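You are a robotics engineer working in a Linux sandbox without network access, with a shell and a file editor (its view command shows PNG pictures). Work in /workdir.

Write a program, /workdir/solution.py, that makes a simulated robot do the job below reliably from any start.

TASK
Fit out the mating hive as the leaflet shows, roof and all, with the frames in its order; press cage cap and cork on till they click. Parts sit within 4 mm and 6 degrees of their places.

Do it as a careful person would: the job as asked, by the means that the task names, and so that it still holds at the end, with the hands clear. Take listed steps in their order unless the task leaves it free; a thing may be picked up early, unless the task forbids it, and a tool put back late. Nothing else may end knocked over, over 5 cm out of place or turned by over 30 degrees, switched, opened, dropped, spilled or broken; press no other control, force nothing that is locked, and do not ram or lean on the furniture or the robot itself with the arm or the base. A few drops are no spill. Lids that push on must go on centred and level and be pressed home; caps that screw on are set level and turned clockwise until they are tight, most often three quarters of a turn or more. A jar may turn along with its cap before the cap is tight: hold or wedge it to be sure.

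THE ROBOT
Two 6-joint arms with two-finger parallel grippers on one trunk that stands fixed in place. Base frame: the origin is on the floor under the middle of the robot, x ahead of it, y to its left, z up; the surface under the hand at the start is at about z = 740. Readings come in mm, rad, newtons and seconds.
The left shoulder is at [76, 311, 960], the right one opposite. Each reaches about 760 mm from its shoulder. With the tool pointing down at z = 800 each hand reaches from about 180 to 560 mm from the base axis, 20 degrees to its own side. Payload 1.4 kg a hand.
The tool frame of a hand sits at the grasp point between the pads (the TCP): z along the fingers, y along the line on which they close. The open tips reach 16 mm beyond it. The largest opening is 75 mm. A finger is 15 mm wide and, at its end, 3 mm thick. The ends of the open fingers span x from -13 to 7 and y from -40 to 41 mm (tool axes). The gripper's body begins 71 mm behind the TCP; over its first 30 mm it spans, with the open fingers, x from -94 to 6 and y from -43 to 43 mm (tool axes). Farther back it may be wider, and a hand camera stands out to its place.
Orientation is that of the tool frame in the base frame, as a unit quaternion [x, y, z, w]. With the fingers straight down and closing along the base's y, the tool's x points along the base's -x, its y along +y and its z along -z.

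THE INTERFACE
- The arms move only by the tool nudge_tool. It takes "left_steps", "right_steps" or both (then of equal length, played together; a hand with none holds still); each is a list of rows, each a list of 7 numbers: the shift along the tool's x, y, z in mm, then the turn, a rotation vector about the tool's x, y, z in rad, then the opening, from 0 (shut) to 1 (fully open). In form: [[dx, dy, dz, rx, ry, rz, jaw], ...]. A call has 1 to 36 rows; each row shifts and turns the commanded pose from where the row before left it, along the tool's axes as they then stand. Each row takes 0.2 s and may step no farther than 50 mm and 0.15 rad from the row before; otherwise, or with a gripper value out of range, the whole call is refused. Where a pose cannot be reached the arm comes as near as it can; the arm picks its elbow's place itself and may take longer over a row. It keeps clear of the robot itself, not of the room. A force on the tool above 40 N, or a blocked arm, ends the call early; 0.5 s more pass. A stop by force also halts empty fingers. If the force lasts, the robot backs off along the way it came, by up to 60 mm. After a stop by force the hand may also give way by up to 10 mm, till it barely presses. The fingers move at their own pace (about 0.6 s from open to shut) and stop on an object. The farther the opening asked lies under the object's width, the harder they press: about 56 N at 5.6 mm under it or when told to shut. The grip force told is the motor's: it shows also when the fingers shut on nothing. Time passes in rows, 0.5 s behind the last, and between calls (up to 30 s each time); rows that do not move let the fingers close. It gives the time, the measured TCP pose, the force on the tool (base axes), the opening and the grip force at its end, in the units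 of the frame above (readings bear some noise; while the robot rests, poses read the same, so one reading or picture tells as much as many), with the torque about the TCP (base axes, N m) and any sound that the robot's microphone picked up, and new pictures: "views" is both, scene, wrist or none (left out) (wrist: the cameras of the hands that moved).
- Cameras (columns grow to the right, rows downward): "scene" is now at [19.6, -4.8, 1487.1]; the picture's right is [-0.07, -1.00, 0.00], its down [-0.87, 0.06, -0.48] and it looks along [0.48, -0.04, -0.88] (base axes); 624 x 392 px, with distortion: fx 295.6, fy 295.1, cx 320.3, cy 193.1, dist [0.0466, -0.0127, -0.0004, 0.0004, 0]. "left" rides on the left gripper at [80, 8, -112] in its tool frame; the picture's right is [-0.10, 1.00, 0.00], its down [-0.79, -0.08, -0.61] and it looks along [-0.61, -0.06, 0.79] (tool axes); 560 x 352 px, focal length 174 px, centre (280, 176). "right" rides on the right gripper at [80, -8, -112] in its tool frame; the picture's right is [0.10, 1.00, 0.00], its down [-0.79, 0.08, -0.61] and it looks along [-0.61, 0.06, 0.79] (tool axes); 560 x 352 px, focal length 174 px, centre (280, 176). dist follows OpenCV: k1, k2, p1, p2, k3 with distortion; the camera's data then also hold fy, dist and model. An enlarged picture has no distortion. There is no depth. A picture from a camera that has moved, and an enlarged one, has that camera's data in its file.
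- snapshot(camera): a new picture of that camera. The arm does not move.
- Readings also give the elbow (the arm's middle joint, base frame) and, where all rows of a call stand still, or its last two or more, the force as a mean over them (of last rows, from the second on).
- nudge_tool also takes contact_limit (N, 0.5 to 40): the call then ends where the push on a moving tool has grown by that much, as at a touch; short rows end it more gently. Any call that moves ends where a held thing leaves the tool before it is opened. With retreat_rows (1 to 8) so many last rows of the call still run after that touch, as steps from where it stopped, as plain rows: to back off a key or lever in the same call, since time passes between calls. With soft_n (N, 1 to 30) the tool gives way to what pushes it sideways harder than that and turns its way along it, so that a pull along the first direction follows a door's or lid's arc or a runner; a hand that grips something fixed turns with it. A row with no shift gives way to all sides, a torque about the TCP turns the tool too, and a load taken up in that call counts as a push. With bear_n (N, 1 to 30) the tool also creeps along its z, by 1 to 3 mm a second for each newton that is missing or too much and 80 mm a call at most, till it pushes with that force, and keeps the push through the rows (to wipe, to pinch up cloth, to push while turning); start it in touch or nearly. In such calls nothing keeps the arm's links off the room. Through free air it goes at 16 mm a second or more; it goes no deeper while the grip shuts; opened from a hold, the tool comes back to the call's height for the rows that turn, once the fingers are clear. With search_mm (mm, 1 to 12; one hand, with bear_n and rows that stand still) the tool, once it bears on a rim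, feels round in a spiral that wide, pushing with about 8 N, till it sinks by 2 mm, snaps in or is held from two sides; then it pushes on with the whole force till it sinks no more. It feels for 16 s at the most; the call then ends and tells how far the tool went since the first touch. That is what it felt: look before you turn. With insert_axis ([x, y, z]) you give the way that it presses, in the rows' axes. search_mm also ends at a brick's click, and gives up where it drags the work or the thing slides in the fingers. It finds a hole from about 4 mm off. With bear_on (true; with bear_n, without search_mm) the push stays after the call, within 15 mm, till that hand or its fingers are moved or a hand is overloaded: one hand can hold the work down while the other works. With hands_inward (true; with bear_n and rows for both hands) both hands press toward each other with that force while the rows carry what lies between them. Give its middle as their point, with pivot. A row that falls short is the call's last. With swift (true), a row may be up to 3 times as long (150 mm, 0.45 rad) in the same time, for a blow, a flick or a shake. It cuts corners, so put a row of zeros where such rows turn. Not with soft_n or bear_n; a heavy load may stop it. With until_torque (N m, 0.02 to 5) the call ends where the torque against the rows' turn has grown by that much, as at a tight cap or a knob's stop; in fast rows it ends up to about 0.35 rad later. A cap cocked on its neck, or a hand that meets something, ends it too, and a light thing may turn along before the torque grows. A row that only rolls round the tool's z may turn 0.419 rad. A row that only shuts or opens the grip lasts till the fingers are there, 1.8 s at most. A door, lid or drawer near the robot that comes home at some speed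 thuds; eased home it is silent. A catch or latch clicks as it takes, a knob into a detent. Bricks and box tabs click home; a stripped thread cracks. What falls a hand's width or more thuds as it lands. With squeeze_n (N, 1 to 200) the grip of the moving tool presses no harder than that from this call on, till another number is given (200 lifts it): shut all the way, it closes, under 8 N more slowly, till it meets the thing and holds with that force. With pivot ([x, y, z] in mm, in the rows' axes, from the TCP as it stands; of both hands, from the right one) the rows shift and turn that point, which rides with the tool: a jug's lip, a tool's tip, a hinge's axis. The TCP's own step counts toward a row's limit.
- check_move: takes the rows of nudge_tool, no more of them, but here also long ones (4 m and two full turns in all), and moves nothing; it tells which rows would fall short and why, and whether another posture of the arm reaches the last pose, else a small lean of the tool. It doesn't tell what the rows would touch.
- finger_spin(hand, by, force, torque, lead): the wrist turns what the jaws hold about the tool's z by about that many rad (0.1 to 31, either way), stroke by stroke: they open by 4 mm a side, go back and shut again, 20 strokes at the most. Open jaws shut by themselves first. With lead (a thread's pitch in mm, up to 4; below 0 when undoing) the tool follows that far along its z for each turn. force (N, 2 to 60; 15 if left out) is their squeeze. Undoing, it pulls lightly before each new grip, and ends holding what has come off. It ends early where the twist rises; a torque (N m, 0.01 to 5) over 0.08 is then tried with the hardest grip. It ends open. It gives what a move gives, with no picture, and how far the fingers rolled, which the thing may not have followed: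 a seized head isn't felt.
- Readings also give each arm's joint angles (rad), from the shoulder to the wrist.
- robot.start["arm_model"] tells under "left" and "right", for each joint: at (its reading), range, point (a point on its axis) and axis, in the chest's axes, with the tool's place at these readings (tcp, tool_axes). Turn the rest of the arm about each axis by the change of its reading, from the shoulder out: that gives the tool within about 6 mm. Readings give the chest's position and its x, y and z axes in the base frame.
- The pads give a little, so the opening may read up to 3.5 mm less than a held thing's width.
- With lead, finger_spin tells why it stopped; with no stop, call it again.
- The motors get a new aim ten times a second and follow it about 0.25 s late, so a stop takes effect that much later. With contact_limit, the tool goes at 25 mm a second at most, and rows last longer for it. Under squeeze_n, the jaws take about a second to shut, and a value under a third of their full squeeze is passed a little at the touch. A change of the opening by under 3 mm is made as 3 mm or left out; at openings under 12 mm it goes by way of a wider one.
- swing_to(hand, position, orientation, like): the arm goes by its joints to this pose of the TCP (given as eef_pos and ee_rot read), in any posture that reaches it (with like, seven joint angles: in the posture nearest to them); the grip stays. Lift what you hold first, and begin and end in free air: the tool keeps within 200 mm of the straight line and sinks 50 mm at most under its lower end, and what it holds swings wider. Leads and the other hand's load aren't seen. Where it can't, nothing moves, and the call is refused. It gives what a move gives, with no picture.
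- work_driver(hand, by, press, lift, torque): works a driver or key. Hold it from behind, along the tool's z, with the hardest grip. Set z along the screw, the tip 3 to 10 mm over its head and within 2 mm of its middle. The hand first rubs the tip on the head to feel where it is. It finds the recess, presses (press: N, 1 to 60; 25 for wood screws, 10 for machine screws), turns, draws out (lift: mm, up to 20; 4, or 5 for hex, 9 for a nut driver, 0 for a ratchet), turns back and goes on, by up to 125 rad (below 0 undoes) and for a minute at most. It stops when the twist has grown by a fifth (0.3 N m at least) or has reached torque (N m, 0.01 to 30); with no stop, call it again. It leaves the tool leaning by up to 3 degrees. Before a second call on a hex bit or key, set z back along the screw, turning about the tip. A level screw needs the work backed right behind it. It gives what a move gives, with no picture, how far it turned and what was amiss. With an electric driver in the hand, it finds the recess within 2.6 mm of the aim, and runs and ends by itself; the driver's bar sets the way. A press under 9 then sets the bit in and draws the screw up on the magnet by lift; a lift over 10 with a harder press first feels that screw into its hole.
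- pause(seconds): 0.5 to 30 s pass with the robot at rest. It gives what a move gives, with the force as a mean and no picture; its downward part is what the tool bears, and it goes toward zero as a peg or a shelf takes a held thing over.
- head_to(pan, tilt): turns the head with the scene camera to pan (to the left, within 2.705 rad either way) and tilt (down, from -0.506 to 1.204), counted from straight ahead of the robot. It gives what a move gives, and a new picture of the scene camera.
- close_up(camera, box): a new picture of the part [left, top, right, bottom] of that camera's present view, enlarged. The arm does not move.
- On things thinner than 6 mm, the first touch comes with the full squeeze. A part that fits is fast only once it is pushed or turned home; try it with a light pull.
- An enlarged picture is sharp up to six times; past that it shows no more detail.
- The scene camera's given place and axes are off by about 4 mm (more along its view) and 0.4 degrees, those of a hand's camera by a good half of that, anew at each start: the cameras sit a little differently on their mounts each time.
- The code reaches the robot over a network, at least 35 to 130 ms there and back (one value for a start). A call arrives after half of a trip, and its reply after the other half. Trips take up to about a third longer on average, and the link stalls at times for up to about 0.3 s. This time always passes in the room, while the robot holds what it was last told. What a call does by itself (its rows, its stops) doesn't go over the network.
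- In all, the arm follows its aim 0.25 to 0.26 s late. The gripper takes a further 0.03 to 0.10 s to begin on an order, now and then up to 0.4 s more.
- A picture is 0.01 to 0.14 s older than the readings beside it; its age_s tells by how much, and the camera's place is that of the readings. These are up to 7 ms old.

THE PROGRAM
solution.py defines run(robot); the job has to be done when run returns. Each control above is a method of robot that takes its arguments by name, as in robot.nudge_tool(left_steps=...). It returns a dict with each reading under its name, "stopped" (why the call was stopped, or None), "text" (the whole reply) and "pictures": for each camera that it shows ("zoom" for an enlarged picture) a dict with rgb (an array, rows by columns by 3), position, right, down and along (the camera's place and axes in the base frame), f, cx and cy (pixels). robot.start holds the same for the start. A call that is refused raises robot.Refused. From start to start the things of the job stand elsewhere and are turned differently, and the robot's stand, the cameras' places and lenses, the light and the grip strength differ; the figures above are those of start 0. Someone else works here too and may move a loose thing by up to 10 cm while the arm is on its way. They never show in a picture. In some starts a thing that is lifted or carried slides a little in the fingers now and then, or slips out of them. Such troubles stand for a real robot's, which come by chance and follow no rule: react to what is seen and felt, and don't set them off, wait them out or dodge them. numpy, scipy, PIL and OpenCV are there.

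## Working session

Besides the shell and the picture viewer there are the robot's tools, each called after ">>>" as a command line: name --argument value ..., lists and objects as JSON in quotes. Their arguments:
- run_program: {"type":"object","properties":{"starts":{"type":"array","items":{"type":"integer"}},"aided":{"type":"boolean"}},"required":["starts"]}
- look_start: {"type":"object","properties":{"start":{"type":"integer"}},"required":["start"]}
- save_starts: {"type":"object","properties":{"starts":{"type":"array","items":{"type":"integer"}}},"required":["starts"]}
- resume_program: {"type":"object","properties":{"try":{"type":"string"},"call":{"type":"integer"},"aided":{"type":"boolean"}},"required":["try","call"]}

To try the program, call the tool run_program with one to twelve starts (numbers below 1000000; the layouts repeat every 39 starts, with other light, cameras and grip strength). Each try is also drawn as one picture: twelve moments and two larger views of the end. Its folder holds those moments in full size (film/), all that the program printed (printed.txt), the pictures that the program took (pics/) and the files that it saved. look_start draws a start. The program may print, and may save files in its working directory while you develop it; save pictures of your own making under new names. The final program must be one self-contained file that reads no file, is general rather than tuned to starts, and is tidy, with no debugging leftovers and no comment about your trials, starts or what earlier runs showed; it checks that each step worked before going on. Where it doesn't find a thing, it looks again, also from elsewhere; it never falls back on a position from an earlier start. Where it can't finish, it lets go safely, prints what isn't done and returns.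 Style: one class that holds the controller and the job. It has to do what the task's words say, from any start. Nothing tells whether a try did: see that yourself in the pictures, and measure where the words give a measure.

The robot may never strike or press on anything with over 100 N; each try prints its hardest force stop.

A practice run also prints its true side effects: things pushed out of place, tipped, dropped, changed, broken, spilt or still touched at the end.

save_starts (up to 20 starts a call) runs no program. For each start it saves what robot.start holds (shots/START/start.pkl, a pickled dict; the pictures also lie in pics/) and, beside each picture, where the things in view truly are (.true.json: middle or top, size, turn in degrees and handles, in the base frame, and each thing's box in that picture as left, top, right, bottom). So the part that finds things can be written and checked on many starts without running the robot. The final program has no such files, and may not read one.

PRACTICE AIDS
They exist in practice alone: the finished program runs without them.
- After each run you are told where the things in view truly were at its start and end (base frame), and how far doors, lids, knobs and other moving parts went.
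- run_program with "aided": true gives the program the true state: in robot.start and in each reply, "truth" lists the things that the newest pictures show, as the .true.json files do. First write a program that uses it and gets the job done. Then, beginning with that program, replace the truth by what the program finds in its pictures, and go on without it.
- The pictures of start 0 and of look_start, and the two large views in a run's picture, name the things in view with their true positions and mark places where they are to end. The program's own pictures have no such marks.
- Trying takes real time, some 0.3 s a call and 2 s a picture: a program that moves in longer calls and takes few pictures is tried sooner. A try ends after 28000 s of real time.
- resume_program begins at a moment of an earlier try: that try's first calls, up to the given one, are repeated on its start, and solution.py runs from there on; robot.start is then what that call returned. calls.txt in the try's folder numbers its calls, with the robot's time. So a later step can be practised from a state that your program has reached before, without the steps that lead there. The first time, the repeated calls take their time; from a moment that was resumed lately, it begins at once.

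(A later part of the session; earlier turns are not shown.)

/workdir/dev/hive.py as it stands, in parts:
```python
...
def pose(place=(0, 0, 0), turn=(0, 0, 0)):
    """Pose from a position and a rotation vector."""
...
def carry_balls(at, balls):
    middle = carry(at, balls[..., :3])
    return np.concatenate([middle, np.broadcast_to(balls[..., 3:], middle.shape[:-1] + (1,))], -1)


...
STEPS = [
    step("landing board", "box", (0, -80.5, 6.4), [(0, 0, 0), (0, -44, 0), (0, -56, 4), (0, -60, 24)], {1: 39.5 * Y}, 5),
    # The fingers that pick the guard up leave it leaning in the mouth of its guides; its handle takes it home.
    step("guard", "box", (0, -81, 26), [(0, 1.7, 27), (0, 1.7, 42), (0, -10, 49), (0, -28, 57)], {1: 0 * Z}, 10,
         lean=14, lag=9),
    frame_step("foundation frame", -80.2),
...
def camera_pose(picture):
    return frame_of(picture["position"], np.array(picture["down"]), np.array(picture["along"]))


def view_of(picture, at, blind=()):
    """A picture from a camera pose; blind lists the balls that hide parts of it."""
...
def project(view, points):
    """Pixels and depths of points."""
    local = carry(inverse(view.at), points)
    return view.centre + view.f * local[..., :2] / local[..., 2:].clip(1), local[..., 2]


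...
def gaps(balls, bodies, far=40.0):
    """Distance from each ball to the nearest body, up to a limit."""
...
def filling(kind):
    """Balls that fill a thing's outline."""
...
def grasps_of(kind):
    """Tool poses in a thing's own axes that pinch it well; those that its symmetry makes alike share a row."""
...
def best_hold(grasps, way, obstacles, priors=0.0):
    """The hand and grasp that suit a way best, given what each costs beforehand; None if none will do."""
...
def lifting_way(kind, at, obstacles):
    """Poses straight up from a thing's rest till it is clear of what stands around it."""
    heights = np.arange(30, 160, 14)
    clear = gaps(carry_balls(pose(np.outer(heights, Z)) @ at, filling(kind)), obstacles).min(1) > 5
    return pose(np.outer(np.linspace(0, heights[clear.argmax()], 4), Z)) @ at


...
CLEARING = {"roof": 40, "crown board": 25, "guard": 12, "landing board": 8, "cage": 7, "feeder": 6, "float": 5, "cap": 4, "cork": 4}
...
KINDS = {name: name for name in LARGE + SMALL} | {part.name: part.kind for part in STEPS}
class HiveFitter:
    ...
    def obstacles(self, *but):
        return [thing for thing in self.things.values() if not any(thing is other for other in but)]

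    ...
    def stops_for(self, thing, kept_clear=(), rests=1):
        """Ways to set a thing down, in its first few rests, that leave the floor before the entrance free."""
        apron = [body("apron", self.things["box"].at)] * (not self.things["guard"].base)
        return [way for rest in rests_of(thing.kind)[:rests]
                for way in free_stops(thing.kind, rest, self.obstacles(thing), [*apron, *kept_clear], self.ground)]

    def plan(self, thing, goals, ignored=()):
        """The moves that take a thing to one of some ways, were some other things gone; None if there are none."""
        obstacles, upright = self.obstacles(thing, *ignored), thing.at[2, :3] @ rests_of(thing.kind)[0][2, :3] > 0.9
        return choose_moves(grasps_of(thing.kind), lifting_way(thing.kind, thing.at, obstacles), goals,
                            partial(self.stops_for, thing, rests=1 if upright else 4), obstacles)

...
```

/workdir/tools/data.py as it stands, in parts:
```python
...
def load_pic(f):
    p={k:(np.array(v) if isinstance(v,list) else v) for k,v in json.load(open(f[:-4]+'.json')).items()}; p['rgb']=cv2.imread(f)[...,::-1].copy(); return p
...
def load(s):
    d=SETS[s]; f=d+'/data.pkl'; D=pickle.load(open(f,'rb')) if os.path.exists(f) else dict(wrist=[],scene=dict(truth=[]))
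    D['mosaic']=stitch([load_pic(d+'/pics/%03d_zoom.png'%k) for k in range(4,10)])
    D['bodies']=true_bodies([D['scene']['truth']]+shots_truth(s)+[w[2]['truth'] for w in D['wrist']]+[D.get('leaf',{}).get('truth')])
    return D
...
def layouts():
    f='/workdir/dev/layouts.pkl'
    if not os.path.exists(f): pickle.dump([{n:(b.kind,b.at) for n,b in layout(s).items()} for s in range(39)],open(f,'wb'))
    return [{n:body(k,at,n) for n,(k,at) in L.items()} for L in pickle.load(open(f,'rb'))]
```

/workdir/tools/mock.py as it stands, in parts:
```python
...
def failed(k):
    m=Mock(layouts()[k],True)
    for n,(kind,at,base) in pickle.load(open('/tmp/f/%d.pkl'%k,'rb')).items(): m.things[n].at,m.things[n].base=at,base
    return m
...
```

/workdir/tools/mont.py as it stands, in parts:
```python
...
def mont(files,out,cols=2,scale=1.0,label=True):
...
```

```bash
cd /workdir; for s in 6 35 38; do echo == $s; cut -c1-330 runs/025_start$s/log.txt | grep -v "look " ; done; cat /tmp/m.txt | cut -c1-500; pgrep -fa mock.py
```

```text
== 6
0|0 SURVEY
9|8   seek box 0.48 err[-7.4 -0.5 0.5]
9|8   seek roof 0.58 err[-8 -0.3 0]
9|8   seek crown boa 0.57 err[-7.4 -0.4 0]
9|8   seek leaflet 0.57 
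9|8   seek foundatio 0.58 err[-7.2 -1 0]
9|8   seek honey fra 0.55 err[-6.8 -1.4 0]
9|8   seek brood fra 0.59 err[-7.6 -1.7 0]
9|8   seek second br 0.50 err[-7.5 -1.2 0]
9|8   seek ?rack 0.28 
9|8   seek parts blo 0.62 
9|8   seek cork 0.65 err[-10 -0.7 0] ; cage 0.59 err[-8.2 0.4 0.5] ; guard 0.55 err[-8.9 -0.7 1.3] tilt 60/60 ; float 0.54 err[-8.6 -0.3 0] ; ?landing b 0.48 err[-8.3 -0.4 0] ; ?cap 0.09 
13|26   seek rack 0.28 err[-7 0.4 0]
13|26   seek feeder 0.67 err[-7.2 0.9 0]
13|26   seek landing b 0.59 err[-8.3 -0.3 0] ; ?cap 0.10 
18|44   seek ?cap 0.12 
22|54   seek ?cap 0.16 
25|65   seek ?cap 0.12 
28|73   seek ?cap 0.13 
31|87   seek ?cap 0.12 
34|97   seek ?cap 0.10 
37|106   seek cap 0.41 rel[4.6 -0.4 -0.5] TRUE[-27 110.6 0.5] y51
38|106 real 231 cpu 71
== 35
0|0 SURVEY
9|8   seek box 0.42 err[-1.8 6.9 0.5]
9|8   seek roof 0.61 err[-3.4 7.1 0]
9|8   seek crown boa 0.40 err[-3.3 8.5 0]
9|8   seek leaflet 0.40 
9|8   seek ?foundatio 0.22 err[428.8 -590 0]
9|8   seek ?honey fra 0.25 err[-5.5 88.5 0]
9|8   seek brood fra 0.38 err[-1.5 8.5 0]
9|8   seek ?second br 0.29 err[-1.6 8.5 0]
9|8   seek ?rack 0.26 err[-0.6 9 0]
9|8   seek parts blo 0.37 
9|8   seek guard 0.71 err[-4.1 6.8 1.3] tilt 60/60 ; float 0.62 err[-4.5 6.6 0] ; landing b 0.54 err[-4 6.5 0] ; ?cork 0.34 err[-5.3 6.1 0] ; ?cage 0.16 err[171.3 -715.2 0.5] ; ?cap 0.11 
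13|27   seek foundatio 0.47 err[-3.8 8.6 0]
13|27   seek honey fra 0.46 err[-4 8.6 0]
13|27   seek second br 0.41 err[-4 9 0]
13|27   seek rack 0.35 err[-2.8 8.3 0]
13|27   seek feeder 0.52 err[-3.9 8.1 0]
13|27   seek ?cork 0.34 err[-5.3 6.1 0] ; ?cage 0.17 err[172.4 -715.8 0.5] ; ?cap 0.13 
18|59   seek ?cork 0.28 err[-5.1 6 0] ; ?cap 0.17  ; ?cage 0.14 err[188.5 -716.4 0.5]
22|74   seek ?cork 0.37 err[-5.3 6.1 0] ; ?cage 0.18 err[267.5 -793.8 0.5] ; ?cap 0.12 
26|98   seek cork 0.53 err[-5.1 5.3 0] ; ?cage 0.22 err[436.5 -628.6 -1] tilt 0/153 ; ?cap 0.18 
30|121   seek ?cage 0.33 err[314 -467.2 -7.7] tilt 0/114 ; ?cap 0.19 
33|144   seek cage 0.40 err[-3.7 6.2 0.5] ; ?cap 0.18 
36|161   seek ?cap 0.17 
39|172   seek ?cap 0.12 
42|185 TROUBLE nothing is seen of the cap
47|193 SURVEY
54|193   seek ?cap 0.16 
57|200   seek ?cap 0.12 
60|209   seek ?cap 0.17 
63|223   seek ?cap 0.11 
66|232   seek ?cap 0.22 
69|244   seek ?cap 0.18 
72|257   seek ?cap 0.20 
75|265   seek cap 0.39 err[-4.3 5.5 0]
75|265 SURVEY
83|275 real 510 cpu 186
== 38
0|0 SURVEY
9|8   seek box 0.39 err[-1.6 2.2 0.5]
9|8   seek roof 0.49 err[1.1 5.5 0]
9|8   seek crown boa 0.51 err[0.1 2.2 0]
9|8   seek leaflet 0.61 
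9|8   seek foundatio 0.46 err[-4.2 -0.7 0]
9|8   seek honey fra 0.57 err[-4.3 -0.2 0]
9|8   seek brood fra 0.59 err[-5.1 -0.8 0]
9|8   seek second br 0.45 err[-3.6 0.2 0]
9|8   seek ?rack 0.27 
9|8   seek parts blo 0.59 
9|8   seek landing b 0.65 err[-3 3.5 0] ; cork 0.64 err[-2.4 0.2 0] ; float 0.61 err[-2.8 0.5 0] ; cage 0.61 err[-2.7 0.6 0.5] ; ?guard 0.27 err[105.9 -101.7 1.3] tilt 60/60 ; ?cap 0.12 
13|27   seek rack 0.38 err[-3.8 1.5 0]
13|27   seek feeder 0.59 err[-3.2 1.3 0]
13|27   seek ?guard 0.43 err[-2.7 3.5 1.3] tilt 60/60 ; ?cap 0.06 
18|47   seek cap 0.68 err[-1.1 2.7 0] ; ?guard 0.12 err[220 -146.5 1.3] tilt 60/60
22|63   seek guard 0.54 err[-3.2 2.7 1.3] tilt 60/60
23|63 real 142 cpu 34
0 206s sim1032 looks116 stop(cork,r2) draw(landi,l80,-0) draw(landi,l20,0) draw(guard,l120,-0) drag(box) draw(landi,l100,0) draw(landi,l40,0) draw(landi,l80,0) draw(landi,l20,0) draw(landi,l20,0) stop(feede,l2) draw(landi,l40,0) stop(landi,l7) lan:l3 draw(guard,l20,-0) draw(guard,l120,-0) shove(guard,l60,35) gua:l6 gua:l2 fou:l4 bro:l3 sec:l3 hon:l3 fee:l3 flo:r7 cro:r3 stop(cage,l4) cag:r5 cor:r3 cap:r7 roo:r2
1 573s sim412 looks45 stop(float,l3) drag(box) draw(landi,r100,0) draw(landi,r20,0) stop(float,l8) stop(float,l5) draw(landi,r80,0) draw(landi,r20,0) draw(landi,r60,0) draw(landi,r80,0) draw(landi,r20,0) draw(landi,r80,0) draw(landi,r80,0) draw(landi,r20,0) draw(landi,r20,0) stop(float,r3) stop(float,r3) FAIL(no hand can bring the landing board to its place)
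2 191s sim348 looks49 stop(cork,r2) drag(box) shove(guard,l60,-22) draw(landi,l100,0) draw(landi,l20,0) draw(landi,l20,0) draw(landi,l20,0) draw(landi,l20,0) draw(landi,l20,0) draw(landi,l20,0) draw(landi,l20,0) draw(landi,l20,0) draw(landi,l20,0) draw(landi,l20,0) draw(landi,l20,0) draw(landi,l20,0) draw(landi,l20,0) draw(landi,l20,0) draw(landi,l20,0) draw(landi,l20,0) draw(landi,l20,0) draw(landi,l20,0) draw(landi,l20,0) FAIL(loop)
3 57s sim945 looks110 drag(box) stop(landi,l4) lan:l3 draw(guard,l20,-0) shove(guard,l40,0) shove(guard,l20,5) stop(feede,l1) stop(guard,l3) gua:l6 gua:l3 stop(found,l2) fou:l3 stop(brood,l2) bro:l3 stop(secon,l2) sec:l3 stop(honey,l2) hon:l3 fee:l3 flo:r16 cro:r2 cag:l3 cor:r18 cap:r9 roo:r2
4 101s sim210 looks20 stop(cork,r2) stop(cap,r3) draw(guard,l120,-0) shove(guard,l60,28) shove(guard,l40,17) drag(box) drag(box) FAIL(no hand can bring the landing board to its place)
5 135s sim1086 looks125 shove(guard,l80,38) stop(landi,l3) drag(box) drag(box) draw(landi,l20,-0) stop(feede,r3) stop(landi,l7) lan:l4 draw(guard,l20,0) shove(guard,l40,4) shove(guard,l20,3) stop(cage,l2) draw(guard,l20,-0) shove(guard,l80,35) stop(guard,l4) stop(guard,l6) gua:l7 gua:l5 fou:l10 bro:l11 sec:l15 stop(honey,l2) hon:r3 fee:r10 flo:r3 cro:r5 cag:l3 cor:r4 cap:r6 draw(roof,r120,0) draw(roof,r40,0) roo:r4
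7 187s sim542 looks59 draw(landi,l40,-0) stop(cage,l2) draw(guard,l20,-0) draw(guard,l80,0) shove(guard,l40,21) drag(box) stop(float,r2) draw(landi,l40,-0) draw(landi,l20,-0) draw(landi,l40,-0) draw(landi,l60,-0) draw(landi,l60,-0) draw(landi,l60,0) draw(landi,l60,-0) shove(landi,l60,32) draw(landi,l20,-0) draw(landi,l20,-0) draw(landi,l20,-0) stop(cork,r2) draw(landi,l20,-0) draw(landi,l20,-0) draw(landi,l20,-0) draw(landi,l20,-0) draw(landi,l20,-0) draw(landi,l20,-0) draw(landi,l20,-0) FAIL(lo
8 136s sim400 looks47 draw(landi,l100,-0) drag(box) stop(feede,r4) draw(landi,l100,0) draw(landi,l20,0) draw(landi,l40,0) draw(landi,l20,0) draw(landi,l20,0) draw(landi,l40,0) draw(landi,l20,0) draw(landi,l20,0) draw(landi,l20,0) draw(landi,l20,0) draw(landi,l20,0) draw(landi,l20,0) draw(landi,l20,0) draw(landi,l20,0) draw(landi,l20,0) draw(landi,l20,0) draw(landi,l20,0) draw(landi,l20,0) draw(landi,l20,0) FAIL(loop)
9 7s sim0 looks0 stop(cork,r16) FAIL(the right arm finds no way)
10 54s sim162 looks18 stop(cap,r3) HIT(box -2) stop(landi,r3) drag(box) lan:r4 shove(guard,l80,41) FAIL(no hand can bring the guard to its place)
11 24s sim549 looks60 stop(float,l18) drag(box) lan:r3 gua:l6 gua:r2 fou:l3 bro:l3 sec:l3 hon:l4 fee:l5 flo:l3 cro:r3 FAIL(no hand can bring the cage to its place)
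12 35s sim570 looks64 drag(box) stop(landi,l4) lan:l4 gua:l7 gua:l2 fou:l13 bro:l7 sec:l16 hon:l12 fee:r6 flo:r4 stop(crown,r2) cro:r2 FAIL(no hand can bring the cage to its place)
13 129s sim336 looks41 stop(landi,l3) shove(guard,l60,36) shove(guard,l100,38) drag(box) draw(landi,l20,0) draw(landi,l40,0) draw(landi,l20,0) draw(landi,l20,0) draw(landi,l20,0) draw(landi,l20,0) draw(landi,l20,0) draw(landi,l20,0) draw(landi,l40,0) draw(landi,l40,0) draw(landi,l20,0) draw(landi,l20,0) draw(landi,l20,0) draw(landi,l20,0) draw(landi,l20,0) FAIL(no hand can bring the landing board to its place)
14 38s sim1004 looks114 stop(cork,r2) drag(box) draw(landi,l20,0) stop(float,r2) stop(landi,l3) stop(landi,l6) lan:l5 stop(guard,l3) stop(guard,l8) gua:l9 gua:l7 stop(found,l2) fou:r3 bro:r12 stop(secon,l2) sec:r3 stop(honey,l2) hon:r3 fee:r6 flo:r3 cro:r4 cag:r3 cor:r4 cap:r5 roo:r2
15 44s sim860 looks98 stop(feede,l1) stop(float,l2) draw(guard,l100,-0) shove(guard,l60,39) drag(box) lan:r3 draw(guard,l80,0) stop(guard,l9) stop(guard,r3) gua:r7 gua:r2 fou:l3 bro:l3 sec:l3 hon:l3 fee:l6 flo:l3 cro:r1 cag:l3 cor:r5 cap:r5 roo:r2
16 122s sim214 looks23 stop(feede,r3) stop(cap,r4) stop(cork,r2) draw(landi,l20,0) drag(box) stop(cap,r3) draw(landi,l20,0) FAIL(no hand can bring the landing board to its place)
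17 92s sim483 looks52 draw(landi,l20,-0) drag(box) drag(box) draw(landi,l60,0) draw(landi,l60,0) draw(landi,l60,0) draw(landi,l60,0) draw(landi,l60,0) draw(landi,l60,0) draw(landi,l20,0) draw(landi,l60,0) draw(landi,l60,0) draw(landi,l60,0) draw(landi,l60,0) shove(landi,l60,17) draw(landi,l80,0) draw(landi,l80,0) shove(landi,l60,-36) draw(landi,l120,0) draw(landi,l20,0) stop(cage,l3) draw(landi,l20,-0) stop(landi,l3) FAIL(loop)
18 93s sim420 looks49 stop(float,r2) draw(landi,l20,-0) drag(box) draw(landi,l60,0) draw(landi,l20,0) draw(landi,l40,0) draw(landi,l60,0) draw(landi,l60,0) draw(landi,l80,0) draw(landi,l60,0) draw(landi,l40,0) draw(landi,l40,0) draw(landi,l20,0) draw(landi,l40,0) draw(landi,l40,0) draw(landi,l20,0) draw(landi,l20,0) draw(landi,l40,0) draw(landi,l40,0) draw(landi,l60,0) draw(landi,l100,0) draw(landi,l20,0) draw(landi,l100,0) FAIL(loop)
19 29s sim876 looks102 drag(box) draw(landi,l100,-0) stop(feede,l4) stop(landi,l4) lan:l3 stop(guard,l4) gua:l7 gua:l2 stop(found,l2) fou:l3 stop(brood,l2) bro:l3 sec:l4 hon:l10 fee:l5 flo:r6 cro:r8 cag:l3 stop(cork,r5) cor:r3 cap:l5 roo:r2
20 35s sim837 looks96 draw(guard,l60,0) drag(box) draw(landi,l20,-0) stop(feede,l1) stop(landi,l2) lan:l4 stop(guard,l6) gua:l6 gua:l2 stop(found,l2) fou:l4 bro:l11 sec:l7 hon:l6 fee:l3 flo:l4 cro:r1 cag:l3 cor:r17 cap:r9 roo:r2
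21 108s sim1019 looks114 draw(landi,l20,0) shove(guard,l40,-11) drag(box) draw(landi,l40,0) draw(landi,l40,0) stop(float,l2) draw(landi,l80,0) draw(landi,l40,0) draw(landi,l20,0) stop(landi,l8) stop(landi,l7) lan:l3 shove(guard,l40,-17) stop(guard,l3) gua:l8 gua:r2 fou:l6 bro:l5 sec:l3 hon:l4 fee:l4 flo:l6 cro:r5 cag:l3 cor:r5 cap:l6 draw(roof,r80,0) stop(roof,r3) roo:r2
23 37s sim808 looks90 stop(float,r3) shove(guard,l40,22) drag(box) lan:l8 draw(guard,l40,0) shove(guard,l80,48) stop(guard,l8) gua:l10 gua:r2 fou:l3 bro:l3 sec:l3 hon:l4 fee:l4 flo:r5 cro:r9 cag:l3 cor:l4 cap:r6 roo:r2
24 178s sim367 looks43 drag(box) draw(landi,l120,-0) draw(landi,l20,-0) draw(landi,l80,-0) draw(landi,l120,-0) draw(landi,l20,-0) draw(landi,l20,0) draw(landi,l20,0) draw(landi,l20,-0) draw(landi,l20,-0) draw(landi,r20,-0) draw(landi,l20,-0) draw(landi,l20,-0) draw(landi,l20,-0) draw(landi,l20,-0) draw(landi,l20,-0) draw(landi,l20,-0) draw(landi,l20,-0) draw(landi,r20,-0) draw(landi,l20,-0) draw(landi,r20,-0) FAIL(loop)
25 16s sim827 looks96 drag(box) stop(feede,l2) lan:l5 gua:l18 gua:l2 stop(found,l2) fou:l8 stop(brood,l2) bro:l4 stop(secon,l2) sec:l3 stop(honey,l2) hon:l3 fee:l6 flo:r4 cro:r2 cag:l5 cor:r4 cap:r6 roo:r2
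26 96s sim1055 looks122 stop(float,l2) draw(guard,l60,-0) stop(float,l2) stop(float,l2) stop(float,l2) stop(float,l2) shove(guard,l20,-2) drag(box) stop(roof,r2) stop(landi,r4) lan:r4 draw(guard,l120,-0) draw(guard,l20,-0) shove(guard,l60,-30) draw(guard,l120,-0) draw(guard,l20,-0) stop(guard,r6) HIT(table -2) HIT(table -4) gua:r7 gua:r2 fou:l3 bro:l3 sec:l4 hon:l4 fee:l6 flo:l4 cro:r1 cag:l8 cor:l5 cap:r5 roo:r2
27 50s sim937 looks104 stop(cap,r3) draw(guard,l120,-0) draw(guard,l100,0) drag(box) draw(guard,l120,0) draw(landi,l40,0) draw(landi,l100,-0) stop(landi,l7) lan:l7 stop(guard,l5) gua:l6 gua:r1 fou:l3 bro:l3 sec:l3 hon:l3 fee:l3 flo:r4 cro:r3 cag:l5 cor:r3 stop(cap,r3) cap:r5 shove(roof,r120,-23) roo:r4
28 151s sim1255 looks145 draw(landi,l20,-0) draw(guard,l40,0) shove(guard,l100,-66) stop(feede,l3) drag(box) stop(cap,r3) drag(box) stop(float,r2) draw(landi,l60,-0) draw(landi,l60,-0) draw(landi,l80,-0) draw(landi,l20,-0) draw(landi,l40,-0) draw(landi,l40,-0) draw(landi,l40,-0) draw(landi,l40,-0) draw(landi,l40,-0) draw(landi,l40,-0) draw(landi,l40,-0) draw(landi,l40,-0) draw(landi,l40,-0) draw(landi,l40,-0) draw(landi,l40,-0) draw(landi,l80,-0) draw(landi,l80,-0) lan:l6 gua:l8 gua:l2 fou:l4 br
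29 16s sim811 looks92 stop(float,l3) drag(box) stop(landi,l6) stop(landi,l5) lan:l5 gua:l6 gua:r1 fou:l3 bro:l6 sec:l3 hon:l4 fee:l7 flo:l5 cro:r1 stop(cage,l2) cag:l3 cor:r3 cap:r7 roo:r2
30 59s sim995 looks109 stop(cap,r3) draw(guard,l40,0) shove(guard,l20,5) shove(guard,l20,4) shove(guard,l20,3) drag(box) drag(box) draw(landi,l20,0) draw(landi,l20,0) lan:l8 shove(guard,l120,24) shove(guard,l100,46) stop(guard,l7) gua:l7 gua:r2 fou:l3 bro:l3 sec:l3 hon:l3 fee:l3 flo:r3 cro:r4 stop(cage,l4) cag:l3 cor:r5 cap:r7 draw(roof,r80,0) roo:r9
31 20s sim955 looks112 stop(feede,l3) stop(feede,l5) drag(box) stop(landi,l2) lan:l3 gua:l7 gua:l2 stop(found,l2) fou:l5 stop(brood,l2) bro:l3 stop(secon,l2) sec:l3 stop(honey,l2) hon:l3 stop(feede,l5) fee:l3 flo:r11 cro:r6 cag:l4 cor:r8 stop(cap,r4) cap:r5 roo:r2
32 143s sim408 looks47 stop(float,r2) drag(box) draw(landi,l60,0) draw(landi,l20,0) draw(landi,r20,-0) draw(landi,l40,-0) draw(landi,r40,-0) draw(landi,l20,-0) draw(landi,l20,-0) draw(landi,l20,0) draw(landi,l20,0) draw(landi,l20,0) draw(landi,l20,0) draw(landi,l20,0) draw(landi,r20,0) draw(landi,l40,0) draw(landi,l20,0) draw(landi,l20,0) draw(landi,l20,0) draw(landi,l20,0) draw(landi,l20,0) draw(landi,l20,0) FAIL(loop)
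33 33s sim897 looks104 drag(box) draw(landi,r20,-0) stop(feede,l1) lan:l3 draw(guard,l80,-0) gua:l8 gua:l2 stop(found,l3) fou:l4 stop(brood,l2) bro:l3 stop(secon,l2) sec:l3 stop(honey,l2) hon:l3 fee:l3 flo:r7 cro:r7 cag:l3 stop(cork,r16) cor:r3 cap:r14 roo:r2
34 22s sim942 looks106 shove(guard,l100,53) drag(box) stop(landi,l3) stop(landi,l3) lan:r9 gua:l7 gua:r1 stop(found,l2) fou:l4 stop(brood,l2) bro:l3 stop(secon,l2) sec:r3 stop(honey,l2) hon:r3 stop(feede,l1) fee:r3 flo:r3 cro:r4 cag:r11 cor:r4 cap:r6 roo:r3
37 217s sim535 looks77 shove(guard,l40,-26) drag(box) draw(landi,l60,0) stop(float,l2) stop(float,l2) shove(landi,l20,2) stop(float,l2) stop(float,l2) stop(float,l2) stop(float,l2) stop(float,l2) stop(float,l2) draw(landi,l20,0) draw(landi,r20,0) stop(float,l2) stop(float,l2) stop(float,l2) stop(float,l2) stop(float,l2) stop(float,l2) stop(float,l2) stop(float,l2) FAIL(loop)
```

```bash
cd /workdir/tools; cat mont.py; ls /tmp/f; python3 - <<'EOF'
from data import *
ims=[cv2.imread('/tmp/f/%d.png'%k) for k in (1,2,4,7,8,13,16,17,18,24,32,37)]
rows=[np.hstack(ims[i:i+3]) for i in range(0,12,3)]
cv2.imwrite('/tmp/m.png',np.vstack(rows))
EOF
```

```text
import sys,cv2,numpy as np
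def mont(files,out,cols=2,scale=1.0,label=True):
    ims=[cv2.imread(f) if isinstance(f,str) else f for f in files]
    if scale!=1: ims=[cv2.resize(i,None,fx=scale,fy=scale,interpolation=cv2.INTER_CUBIC if scale>1 else cv2.INTER_AREA) for i in ims]
    h=max(i.shape[0] for i in ims);w=max(i.shape[1] for i in ims)
    rows=(len(ims)+cols-1)//cols
    M=np.zeros((rows*h,cols*w,3),np.uint8)
    for k,i in enumerate(ims):
        y,x=(k//cols)*h,(k%cols)*w
        M[y:y+i.shape[0],x:x+i.shape[1]]=i
        if label and isinstance(files[k],str):
            p=files[k].split('/')
            cv2.putText(M,(p[1].split('_')[-1] if len(p)>2 else '')+' '+p[-1][:-4],(x+3,y+12),0,0.42,(0,255,255),1)
    cv2.imwrite(out,M)
if __name__=='__main__':
    mont(sys.argv[4:],sys.argv[1],int(sys.argv[2]),float(sys.argv[3]))
1.pkl
1.png
10.pkl
10.png
11.pkl
11.png
12.pkl
12.png
13.pkl
13.png
16.pkl
16.png
17.pkl
17.png
18.pkl
18.png
2.pkl
2.png
21.pkl
21.png
24.pkl
24.png
28.pkl
28.png
32.pkl
32.png
36.pkl
36.png
37.pkl
37.png
38.pkl
38.png
4.pkl
4.png
6.pkl
6.png
7.pkl
7.png
8.pkl
8.png
9.pkl
9.png
```

View /tmp/m.png

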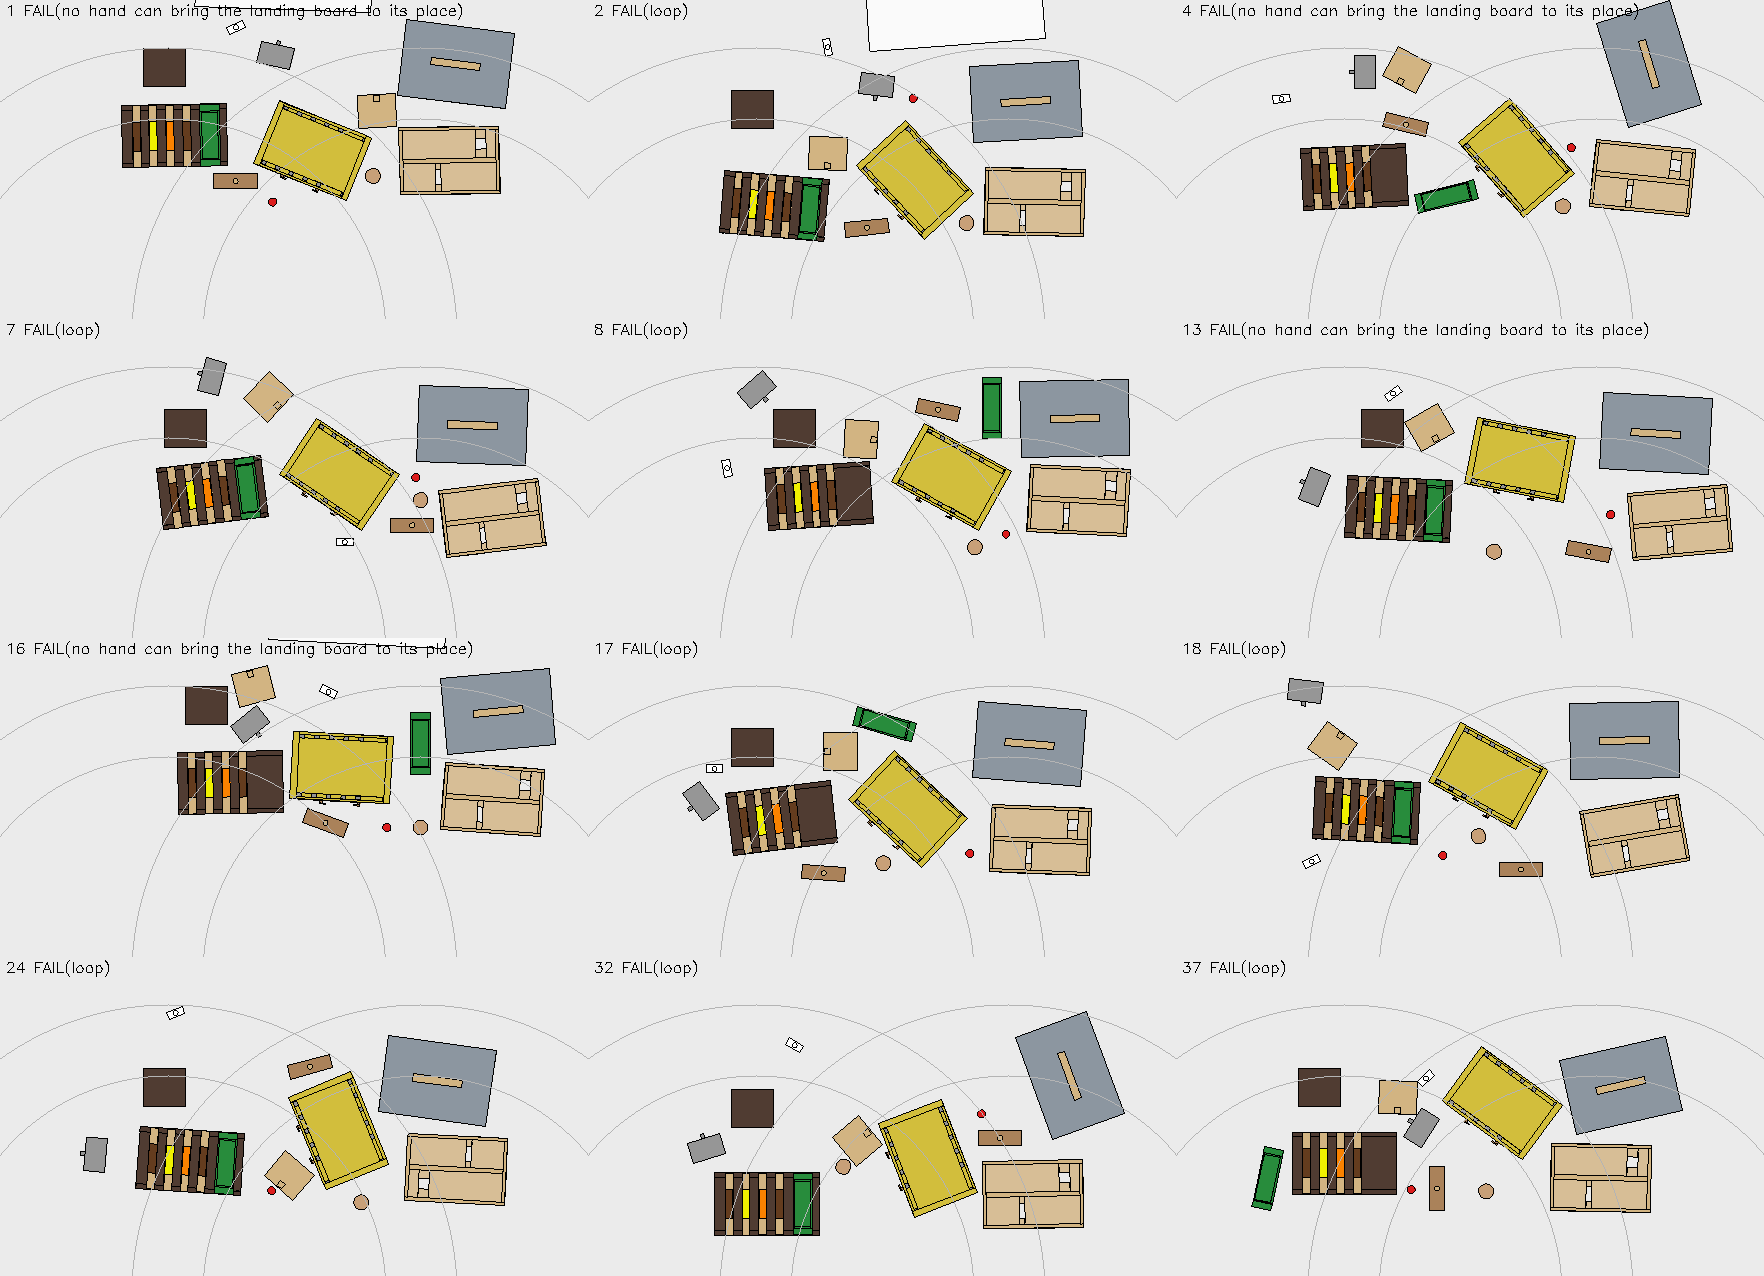

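```bash
cd /workdir/tools; python3 - <<'EOF'
from data import *
# add the parts that the saved shots don't show
L=pickle.load(open('/workdir/dev/layouts.pkl','rb'))
box=lambda k:L[k]['box'][1]
add={35:('cap',(579,-47,740)),36:('cap',(609,-180,740)),22:('cork',(670,-52,740)),6:('cap',(box(6)@np.r_[-27,110.6,0,1])[:3])}
import glob
T=pickle.load(open('/workdir/runs/025_start38/alltruth.pkl','rb')); add[38]=('cap',np.r_[T['cage cap']['centre'][:2],740])
for k,(n,p) in add.items(): L[k][n]=(n,pose(p)); print(k,n,p)
pickle.dump(L,open('/workdir/dev/layouts.pkl','wb'))
for k,l in enumerate(L):
    miss=[n for n in KINDS if n not in l]
    if miss: print(k,miss)
EOF
cat > diag.py <<'EOF'
from mock import *
for k in map(int,sys.argv[1:]):
    m=failed(k); part=next(p for p in STEPS if not m.things[p.name].base); th=m.things[part.name]; g=grasps_of(part.kind)
    way=m.things[part.base].at@part.way; obs=m.obstacles(th); fixed=[o for o in obs if o.base or o.kind not in CLEARING]
    f=lambda h:'%s%.0f'%(h.hand[0],h.cost) if h else '-'
    t=time.time()
    print(k,part.name,'pick',[f(best_hold(g,lifting_way(th.kind,th.at,o),o)) for o in (obs,fixed,[x for x in fixed if x.kind!='box'],[])],'goal',[f(best_hold(g,way,o)) for o in (obs,fixed)],
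      'own',[o.name for o in obs if not o.base and o.kind!='box' and gaps(carry_balls(way,filling(th.kind)),[o]).min()<0],'stops',len(m.stops_for(th)),'plan',bool(m.plan(th,[way])),len(g.tools),'%.1fs'%(time.time()-t))
EOF
python3 diag.py 1 2 4 7 8 13 16 17 18 24 32 37 10 11 12
```

```text
35 cap (579, -47, 740)
36 cap (609, -180, 740)
22 cork (670, -52, 740)
6 cap [643.97 -91.03 740.  ]
38 cap [ 648. -214.  740.]
0 ['leaflet']
4 ['leaflet', 'parts block']
5 ['leaflet', 'parts block']
6 ['leaflet', 'parts block']
7 ['leaflet']
8 ['leaflet']
13 ['leaflet']
17 ['leaflet']
18 ['leaflet', 'parts block']
19 ['leaflet']
21 ['leaflet', 'parts block']
22 ['leaflet']
23 ['leaflet']
24 ['leaflet']
25 ['leaflet']
27 ['leaflet', 'parts block']
28 ['leaflet', 'parts block']
30 ['leaflet', 'parts block']
31 ['leaflet']
32 ['leaflet']
33 ['leaflet']
34 ['leaflet']
35 ['leaflet']
36 ['leaflet']
37 ['leaflet']
38 ['leaflet']
1 landing board pick ['r4', 'r3', 'r1', 'r1'] goal ['r3', 'r3'] own ['cap'] stops 44 plan False 101 1.4s
2 landing board pick ['l1', 'l1', 'l1', 'l1'] goal ['-', 'l4'] own ['float'] stops 66 plan False 101 1.3s
4 landing board pick ['-', '-', '-', 'l1'] goal ['-', 'r1'] own ['feeder'] stops 122 plan False 101 0.5s
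7 landing board pick ['-', '-', '-', 'l2'] goal ['r1', 'r1'] own [] stops 92 plan False 101 0.7s
8 landing board pick ['l4', 'l4', 'r3', 'l2'] goal ['r4', 'r4'] own [] stops 44 plan False 101 1.3s
13 landing board pick ['l2', 'l2', 'l1', 'l1'] goal ['l3', 'l3'] own [] stops 26 plan False 101 1.3s
16 landing board pick ['-', '-', '-', '-'] goal ['-', 'l1'] own ['float'] stops 2 plan False 101 0.5s
17 landing board pick ['l1', 'l1', 'l1', 'l1'] goal ['l2', 'l2'] own ['cork'] stops 44 plan True 101 0.7s
18 landing board pick ['l3', 'l3', 'l3', 'l1'] goal ['r1', 'r1'] own ['cork'] stops 104 plan False 101 1.4s
24 landing board pick ['l2', 'l1', 'l1', 'l1'] goal ['-', 'r4'] own [] stops 82 plan False 101 1.2s
32 landing board pick ['l2', 'l2', 'l1', 'l1'] goal ['r3', 'r1'] own [] stops 120 plan False 101 1.1s
37 landing board pick ['l1', 'l1', 'l1', 'l1'] goal ['-', 'r1'] own [] stops 16 plan False 101 1.5s
10 guard pick ['l2', 'l2', 'l2', 'l2'] goal ['r1', 'r1'] own [] stops 128 plan False 1066 0.7s
11 cage pick ['-', '-', '-', 'l5'] goal ['l1', 'l1'] own [] stops 125 plan False 1864 0.3s
12 cage pick ['-', '-', '-', 'r2'] goal ['l2', 'l2'] own [] stops 123 plan False 1864 0.2s
```

```bash
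cd /workdir/tools; python3 - <<'EOF'
from data import *
import glob
ims=[]
for s in (1,8,13,18,11,32):
    f=glob.glob(f'/workdir/shots/{s}/pics/*scene.png')[0]; p=load_pic(f); v=view_of(p,camera_pose(p),np.zeros((0,4)))
    im=np.ascontiguousarray(v.image[...,::-1].clip(0,255).astype(np.uint8))
    for x in range(100,1001,100):
        for y in range(-900,901,100):
            u=project(v,np.array([[x,y,740.]]))[0][0]
            if np.isfinite(u).all(): cv2.circle(im,tuple(int(a) for a in u.round()),2 if (y==0 or x==500) else 1,(0,0,255),-1)
    ims.append(im)
mont(ims,'/tmp/m.png',2,1.4)
EOF
```

```text
(no output)
```

View /tmp/m.png

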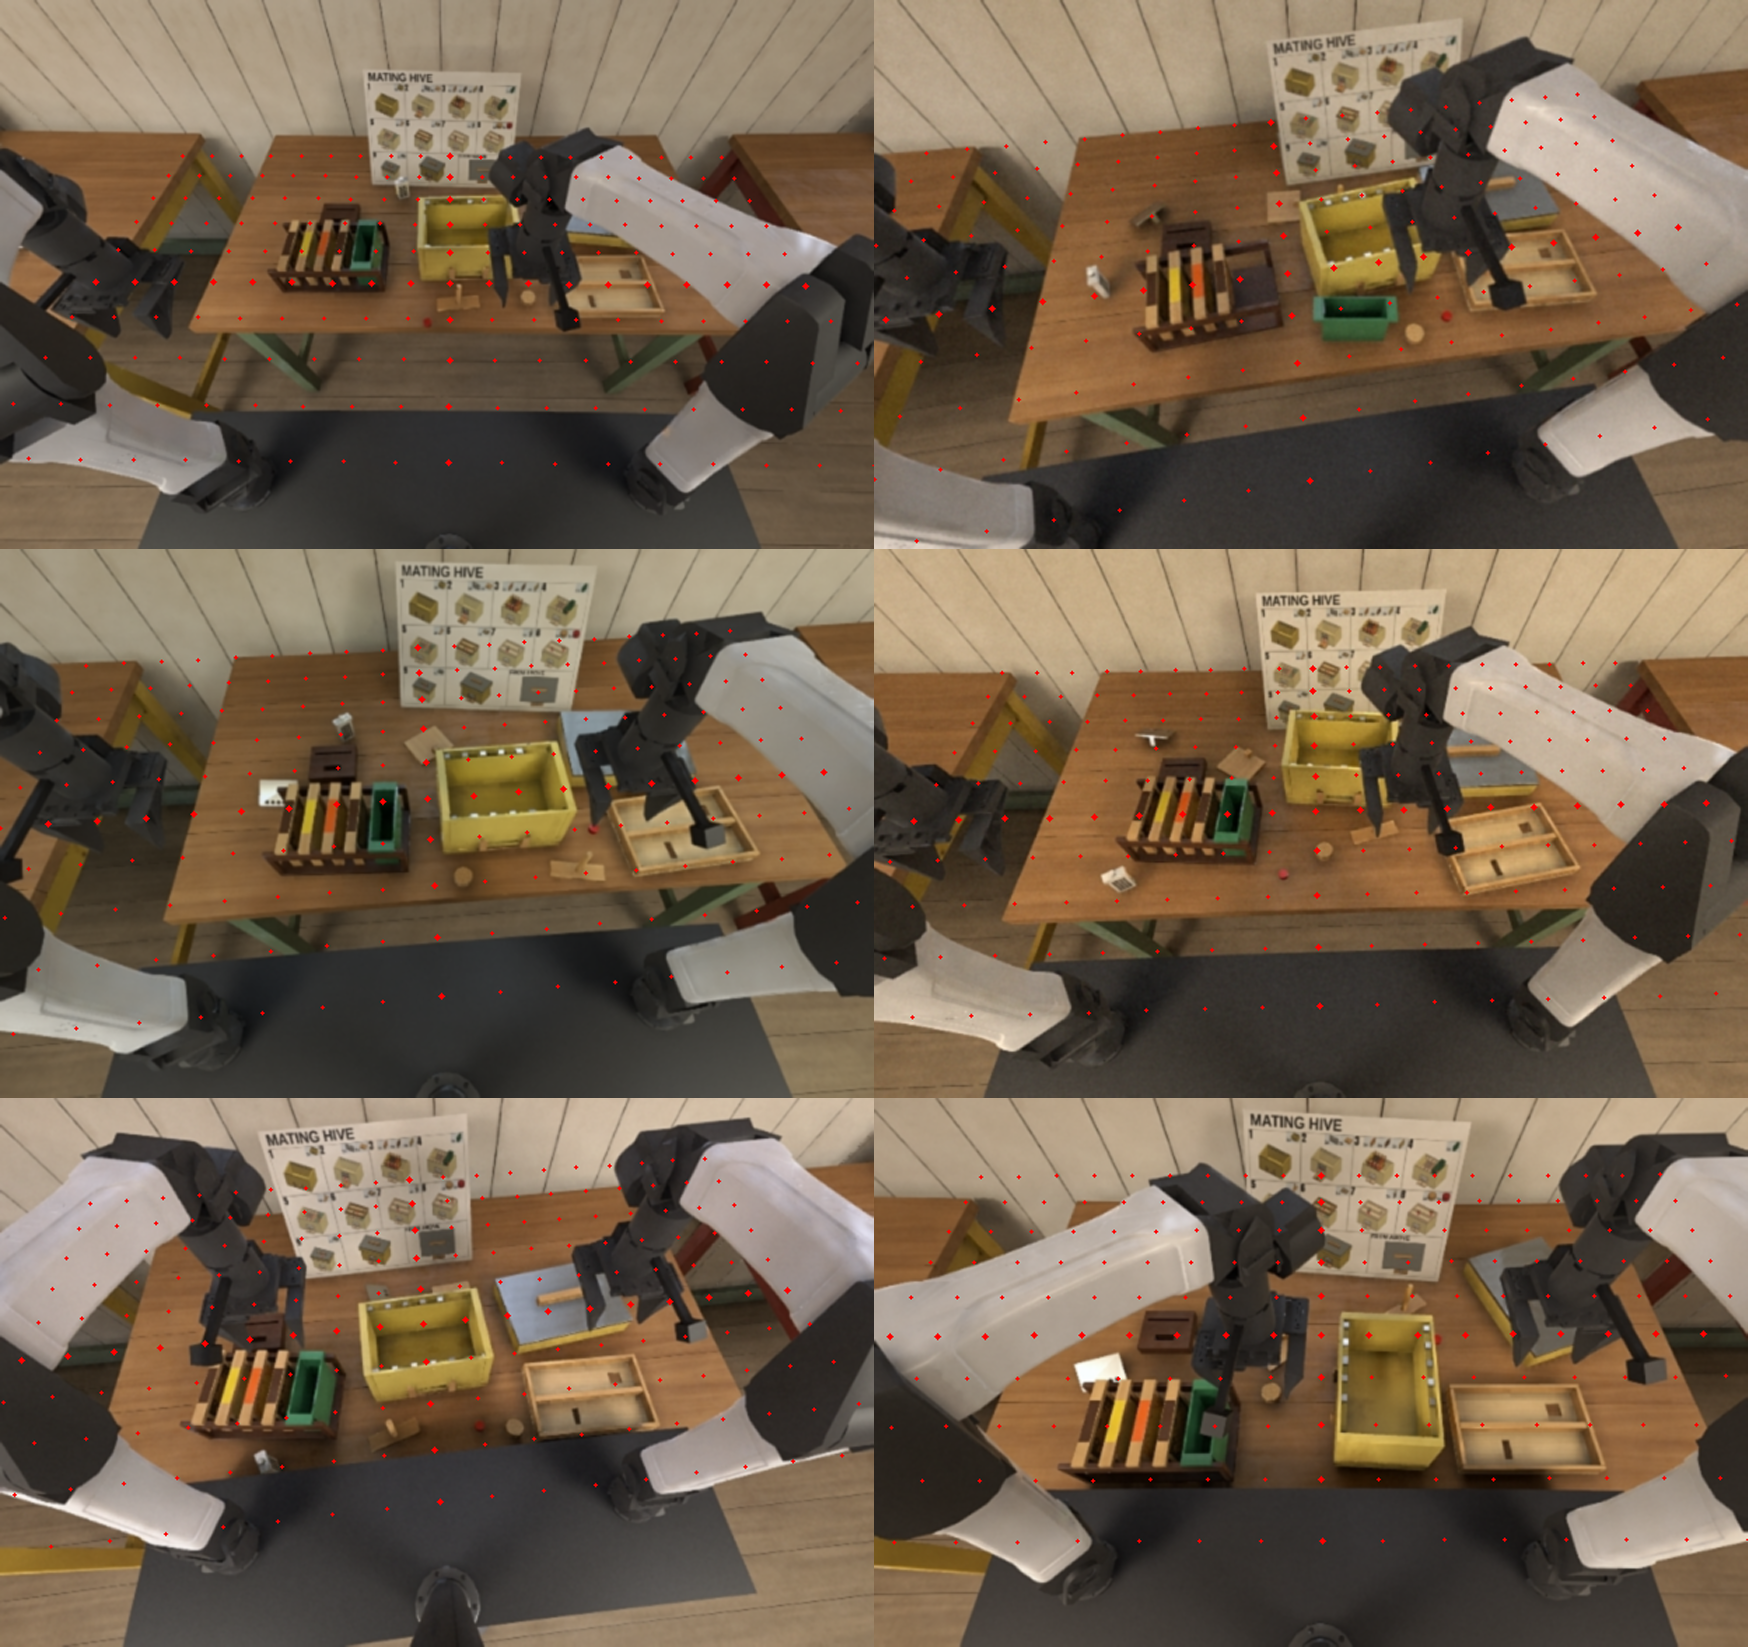

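```bash
cd /workdir/tools; cat ../src/40_fit.py | sed -n 1,120p; ls ../runs/025_start6/pics | head -20; ls -d ../runs/* | wc -l; ls -d ../runs/* | sed 's/.*start//' | sort -n | uniq | tr '\n' ' '
```

```text
# ---------------------------------------------------------------- fitting shapes to pictures

TONES = np.array([[0.33, 0.45, 0.22], [1.0, -1.0, 0.0], [0.25, 0.35, -0.6]])  # from the logs of red, green, blue
WELL_BORNE = 0.42
TABLE_TONE = np.array([4.55, 0.32, 0.34])
PAINT_TONES, PAINT_SPREADS = np.split(np.array(list(COLOURS.values())), 2, axis=1)


def tones(colours):
    return np.log(colours.clip(0) + 8) @ TONES.T


def tone_of(paint, normal):
    return PAINT_TONES[paint] + (1 - normal[..., 2:].clip(0)) * SIDE_SHADE


def camera_pose(picture):
    return frame_of(picture["position"], np.array(picture["down"]), np.array(picture["along"]))


def view_of(picture, at, blind=()):
    """A picture from a camera pose; blind lists the balls that hide parts of it."""
    blind = np.reshape(blind, (-1, 4))
    return Record(at=at, f=picture["f"], centre=np.array([picture["cx"], picture["cy"]]) - 0.5,
                  size=np.array(picture["rgb"].shape[1::-1]), table=TABLE_TONE,
                  blind=blind[np.linalg.norm(blind[:, :3] - at[:3, 3], axis=1) > 65],
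                  image=cv2.GaussianBlur(picture["rgb"].astype(np.float32), (0, 0), 0.7))


def balance(view, usual):
    """The table's tone in a view: the commonest one near the usual one."""
    spots = np.array(list(product(np.arange(260, 860, 12), np.arange(-560, 560, 12), [TABLE])))
    seen = tones(sample(view.image, project(view, spots[in_sight(view, spots)])[0]))
    tone = usual
    for _ in range(8):
        weights = np.exp(-0.5 * (((seen - tone) / [0.25, 0.035, 0.035]) ** 2).sum(1))
        tone = (weights @ seen + 40 * usual) / (weights.sum() + 40)
    return tone


def project(view, points):
    """Pixels and depths of points."""
    local = carry(inverse(view.at), points)
    return view.centre + view.f * local[..., :2] / local[..., 2:].clip(1), local[..., 2]


def rays_of(view, pixels):
    return unit(np.c_[(pixels - view.centre) / view.f, np.ones(len(pixels))]) @ view.at[:3, :3].T


def sample(image, pixels):
    flat = pixels.reshape(-1, 2).astype(np.float32)
    rows = np.pad(flat, ((0, 1024 - len(flat) % 1024), (0, 0))).reshape(-1, 1024, 2)
    values = cv2.remap(image, rows, None, cv2.INTER_LINEAR, borderMode=cv2.BORDER_REPLICATE)
    return values.reshape(-1, *image.shape[2:])[:len(flat)].reshape(pixels.shape[:-1] + image.shape[2:])


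def cast(eye, rays, bodies):
    """What unit rays from an eye meet first: distance, number of the body (-1 for none), paint and normal."""
    count = len(rays)
    far, who, paint, normal = np.full(count, 1e5), np.full(count, -1), np.zeros(count, int), np.tile(Z, (count, 1))
    for number, thing in enumerate(bodies):
        origin, local = carry(inverse(thing.at), eye), rays @ thing.at[:3, :3]
        offsets = thing.shape.middles - origin
        beyond = (offsets ** 2).sum(1) - (thing.shape.halves ** 2).sum(1)
        close = (offsets @ local.T > np.sqrt(beyond.clip(0))[:, None]) | (beyond < 0)[:, None]
        for index in np.flatnonzero(close.any(1)):
            part, which = thing.shape.pieces[index], np.flatnonzero(close[index])
            slope = local[which] @ part.planes[:, :3].T + 1e-12
            cuts = -(part.planes[:, :3] @ origin + part.planes[:, 3]) / slope
            entries = np.where(slope < 0, cuts, -1e9)
            entry = entries.max(1)
            hit = (entry > 1) & (entry < np.minimum(np.where(slope < 0, 1e9, cuts).min(1), far[which]))
            which = which[hit]
            far[which], who[which], paint[which] = entry[hit], number, part.paint
            normal[which] = part.planes[entries[hit].argmax(1), :3] @ thing.at[:3, :3].T
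    return far, who, paint, normal


def in_sight(view, points, border=4):
    """Whether points lie in the picture and behind none of its blind balls."""
    pixels, depth = project(view, points)
    offsets, middles = points - view.at[:3, 3], view.blind[:, :3] - view.at[:3, 3]
    along = unit(offsets) @ middles.T
    hidden = (((middles ** 2).sum(1) - along ** 2 < view.blind[:, 3] ** 2) & (along > 0)
              & (along < np.linalg.norm(offsets, axis=-1, keepdims=True) + view.blind[:, 3]))
    return (depth > 25) & ((pixels > border) & (pixels < view.size - border)).all(-1) & ~hidden.any(-1)


def outline(view, bodies, wanted, points_each=220):
    """Points on those edges of the wanted bodies that should show, with what lies to both sides of each."""
    eye, points, tangents, owners = view.at[:3, 3], [], [], []
    for number, thing in enumerate(bodies):
        if not any(thing is other for other in wanted):
            continue
        edges = thing.shape.edges
        facing = np.einsum("ek,efk->ef", carry(inverse(thing.at), eye) - edges[:, 0], edges[:, 2:]) > 0
        sharp = (edges[:, 2] * edges[:, 3]).sum(1) < 0.7
        ends = carry(thing.at, edges[(facing.sum(1) == 1) | (facing.all(1) & sharp), :2])
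        lengths = np.linalg.norm(np.diff(project(view, ends)[0], axis=1)[:, 0], axis=1).clip(0, 900)
        step = np.clip(lengths.sum() / points_each / 2, 2.5, 14)
        marks, bounds = np.arange(step / 2, lengths.sum(), step), np.cumsum(lengths)
        edge = np.searchsorted(bounds, marks)
        tangent = ends[edge, 1] - ends[edge, 0]
        points.append(ends[edge, 1] - tangent * ((bounds[edge] - marks) / lengths[edge])[:, None])
        tangents.append(tangent)
        owners.append(np.full(len(edge), number))
    keep = in_sight(view, np.concatenate(points))
    points, tangents, owners = (np.concatenate(rows)[keep] for rows in (points, tangents, owners))
    across = unit(np.cross(points - eye, tangents))
    rays = unit(np.r_[points - 0.06 * across, points + 0.06 * across] - eye)
    far, who, paint, normal = (v.reshape(2, len(points), *v.shape[1:]) for v in cast(eye, rays, bodies))
    keep = ((np.abs(far.min(0) - np.linalg.norm(points - eye, axis=1)) < 1) & (who == owners).any(0)
            & (((normal[0] * normal[1]).sum(1) < 0.85) | (paint[0] != paint[1]) | (np.abs(far[0] - far[1]) > 2)))
    points, across = points[keep], across[keep]
    pixels, depth = project(view, points)
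    flat = across @ view.at[:3, :2]
    push = across * (view.f / depth / np.linalg.norm(flat, axis=1))[:, None]
    return Record(points=points, tangents=unit(tangents[keep]), owner=owners[keep], pixels=pixels, across=unit(flat), scale=view.f / depth,
                  slopes=np.c_[push, np.cross(points, push)], paint=paint[:, keep], normal=normal[:, keep])
000_left.json
000_left.png
000_right.json
000_right.png
000_scene.json
000_scene.png
004_scene.json
004_scene.png
005_zoom.json
005_zoom.png
006_zoom.json
006_zoom.png
007_zoom.json
007_zoom.png
008_zoom.json
008_zoom.png
009_zoom.json
009_zoom.png
010_zoom.json
010_zoom.png
77
0 1 2 3 4 5 6 7 8 9 10 11 12 13 14 15 16 18 19 20 22 23 26 27 28 29 30 31 35 36 38 51 
```

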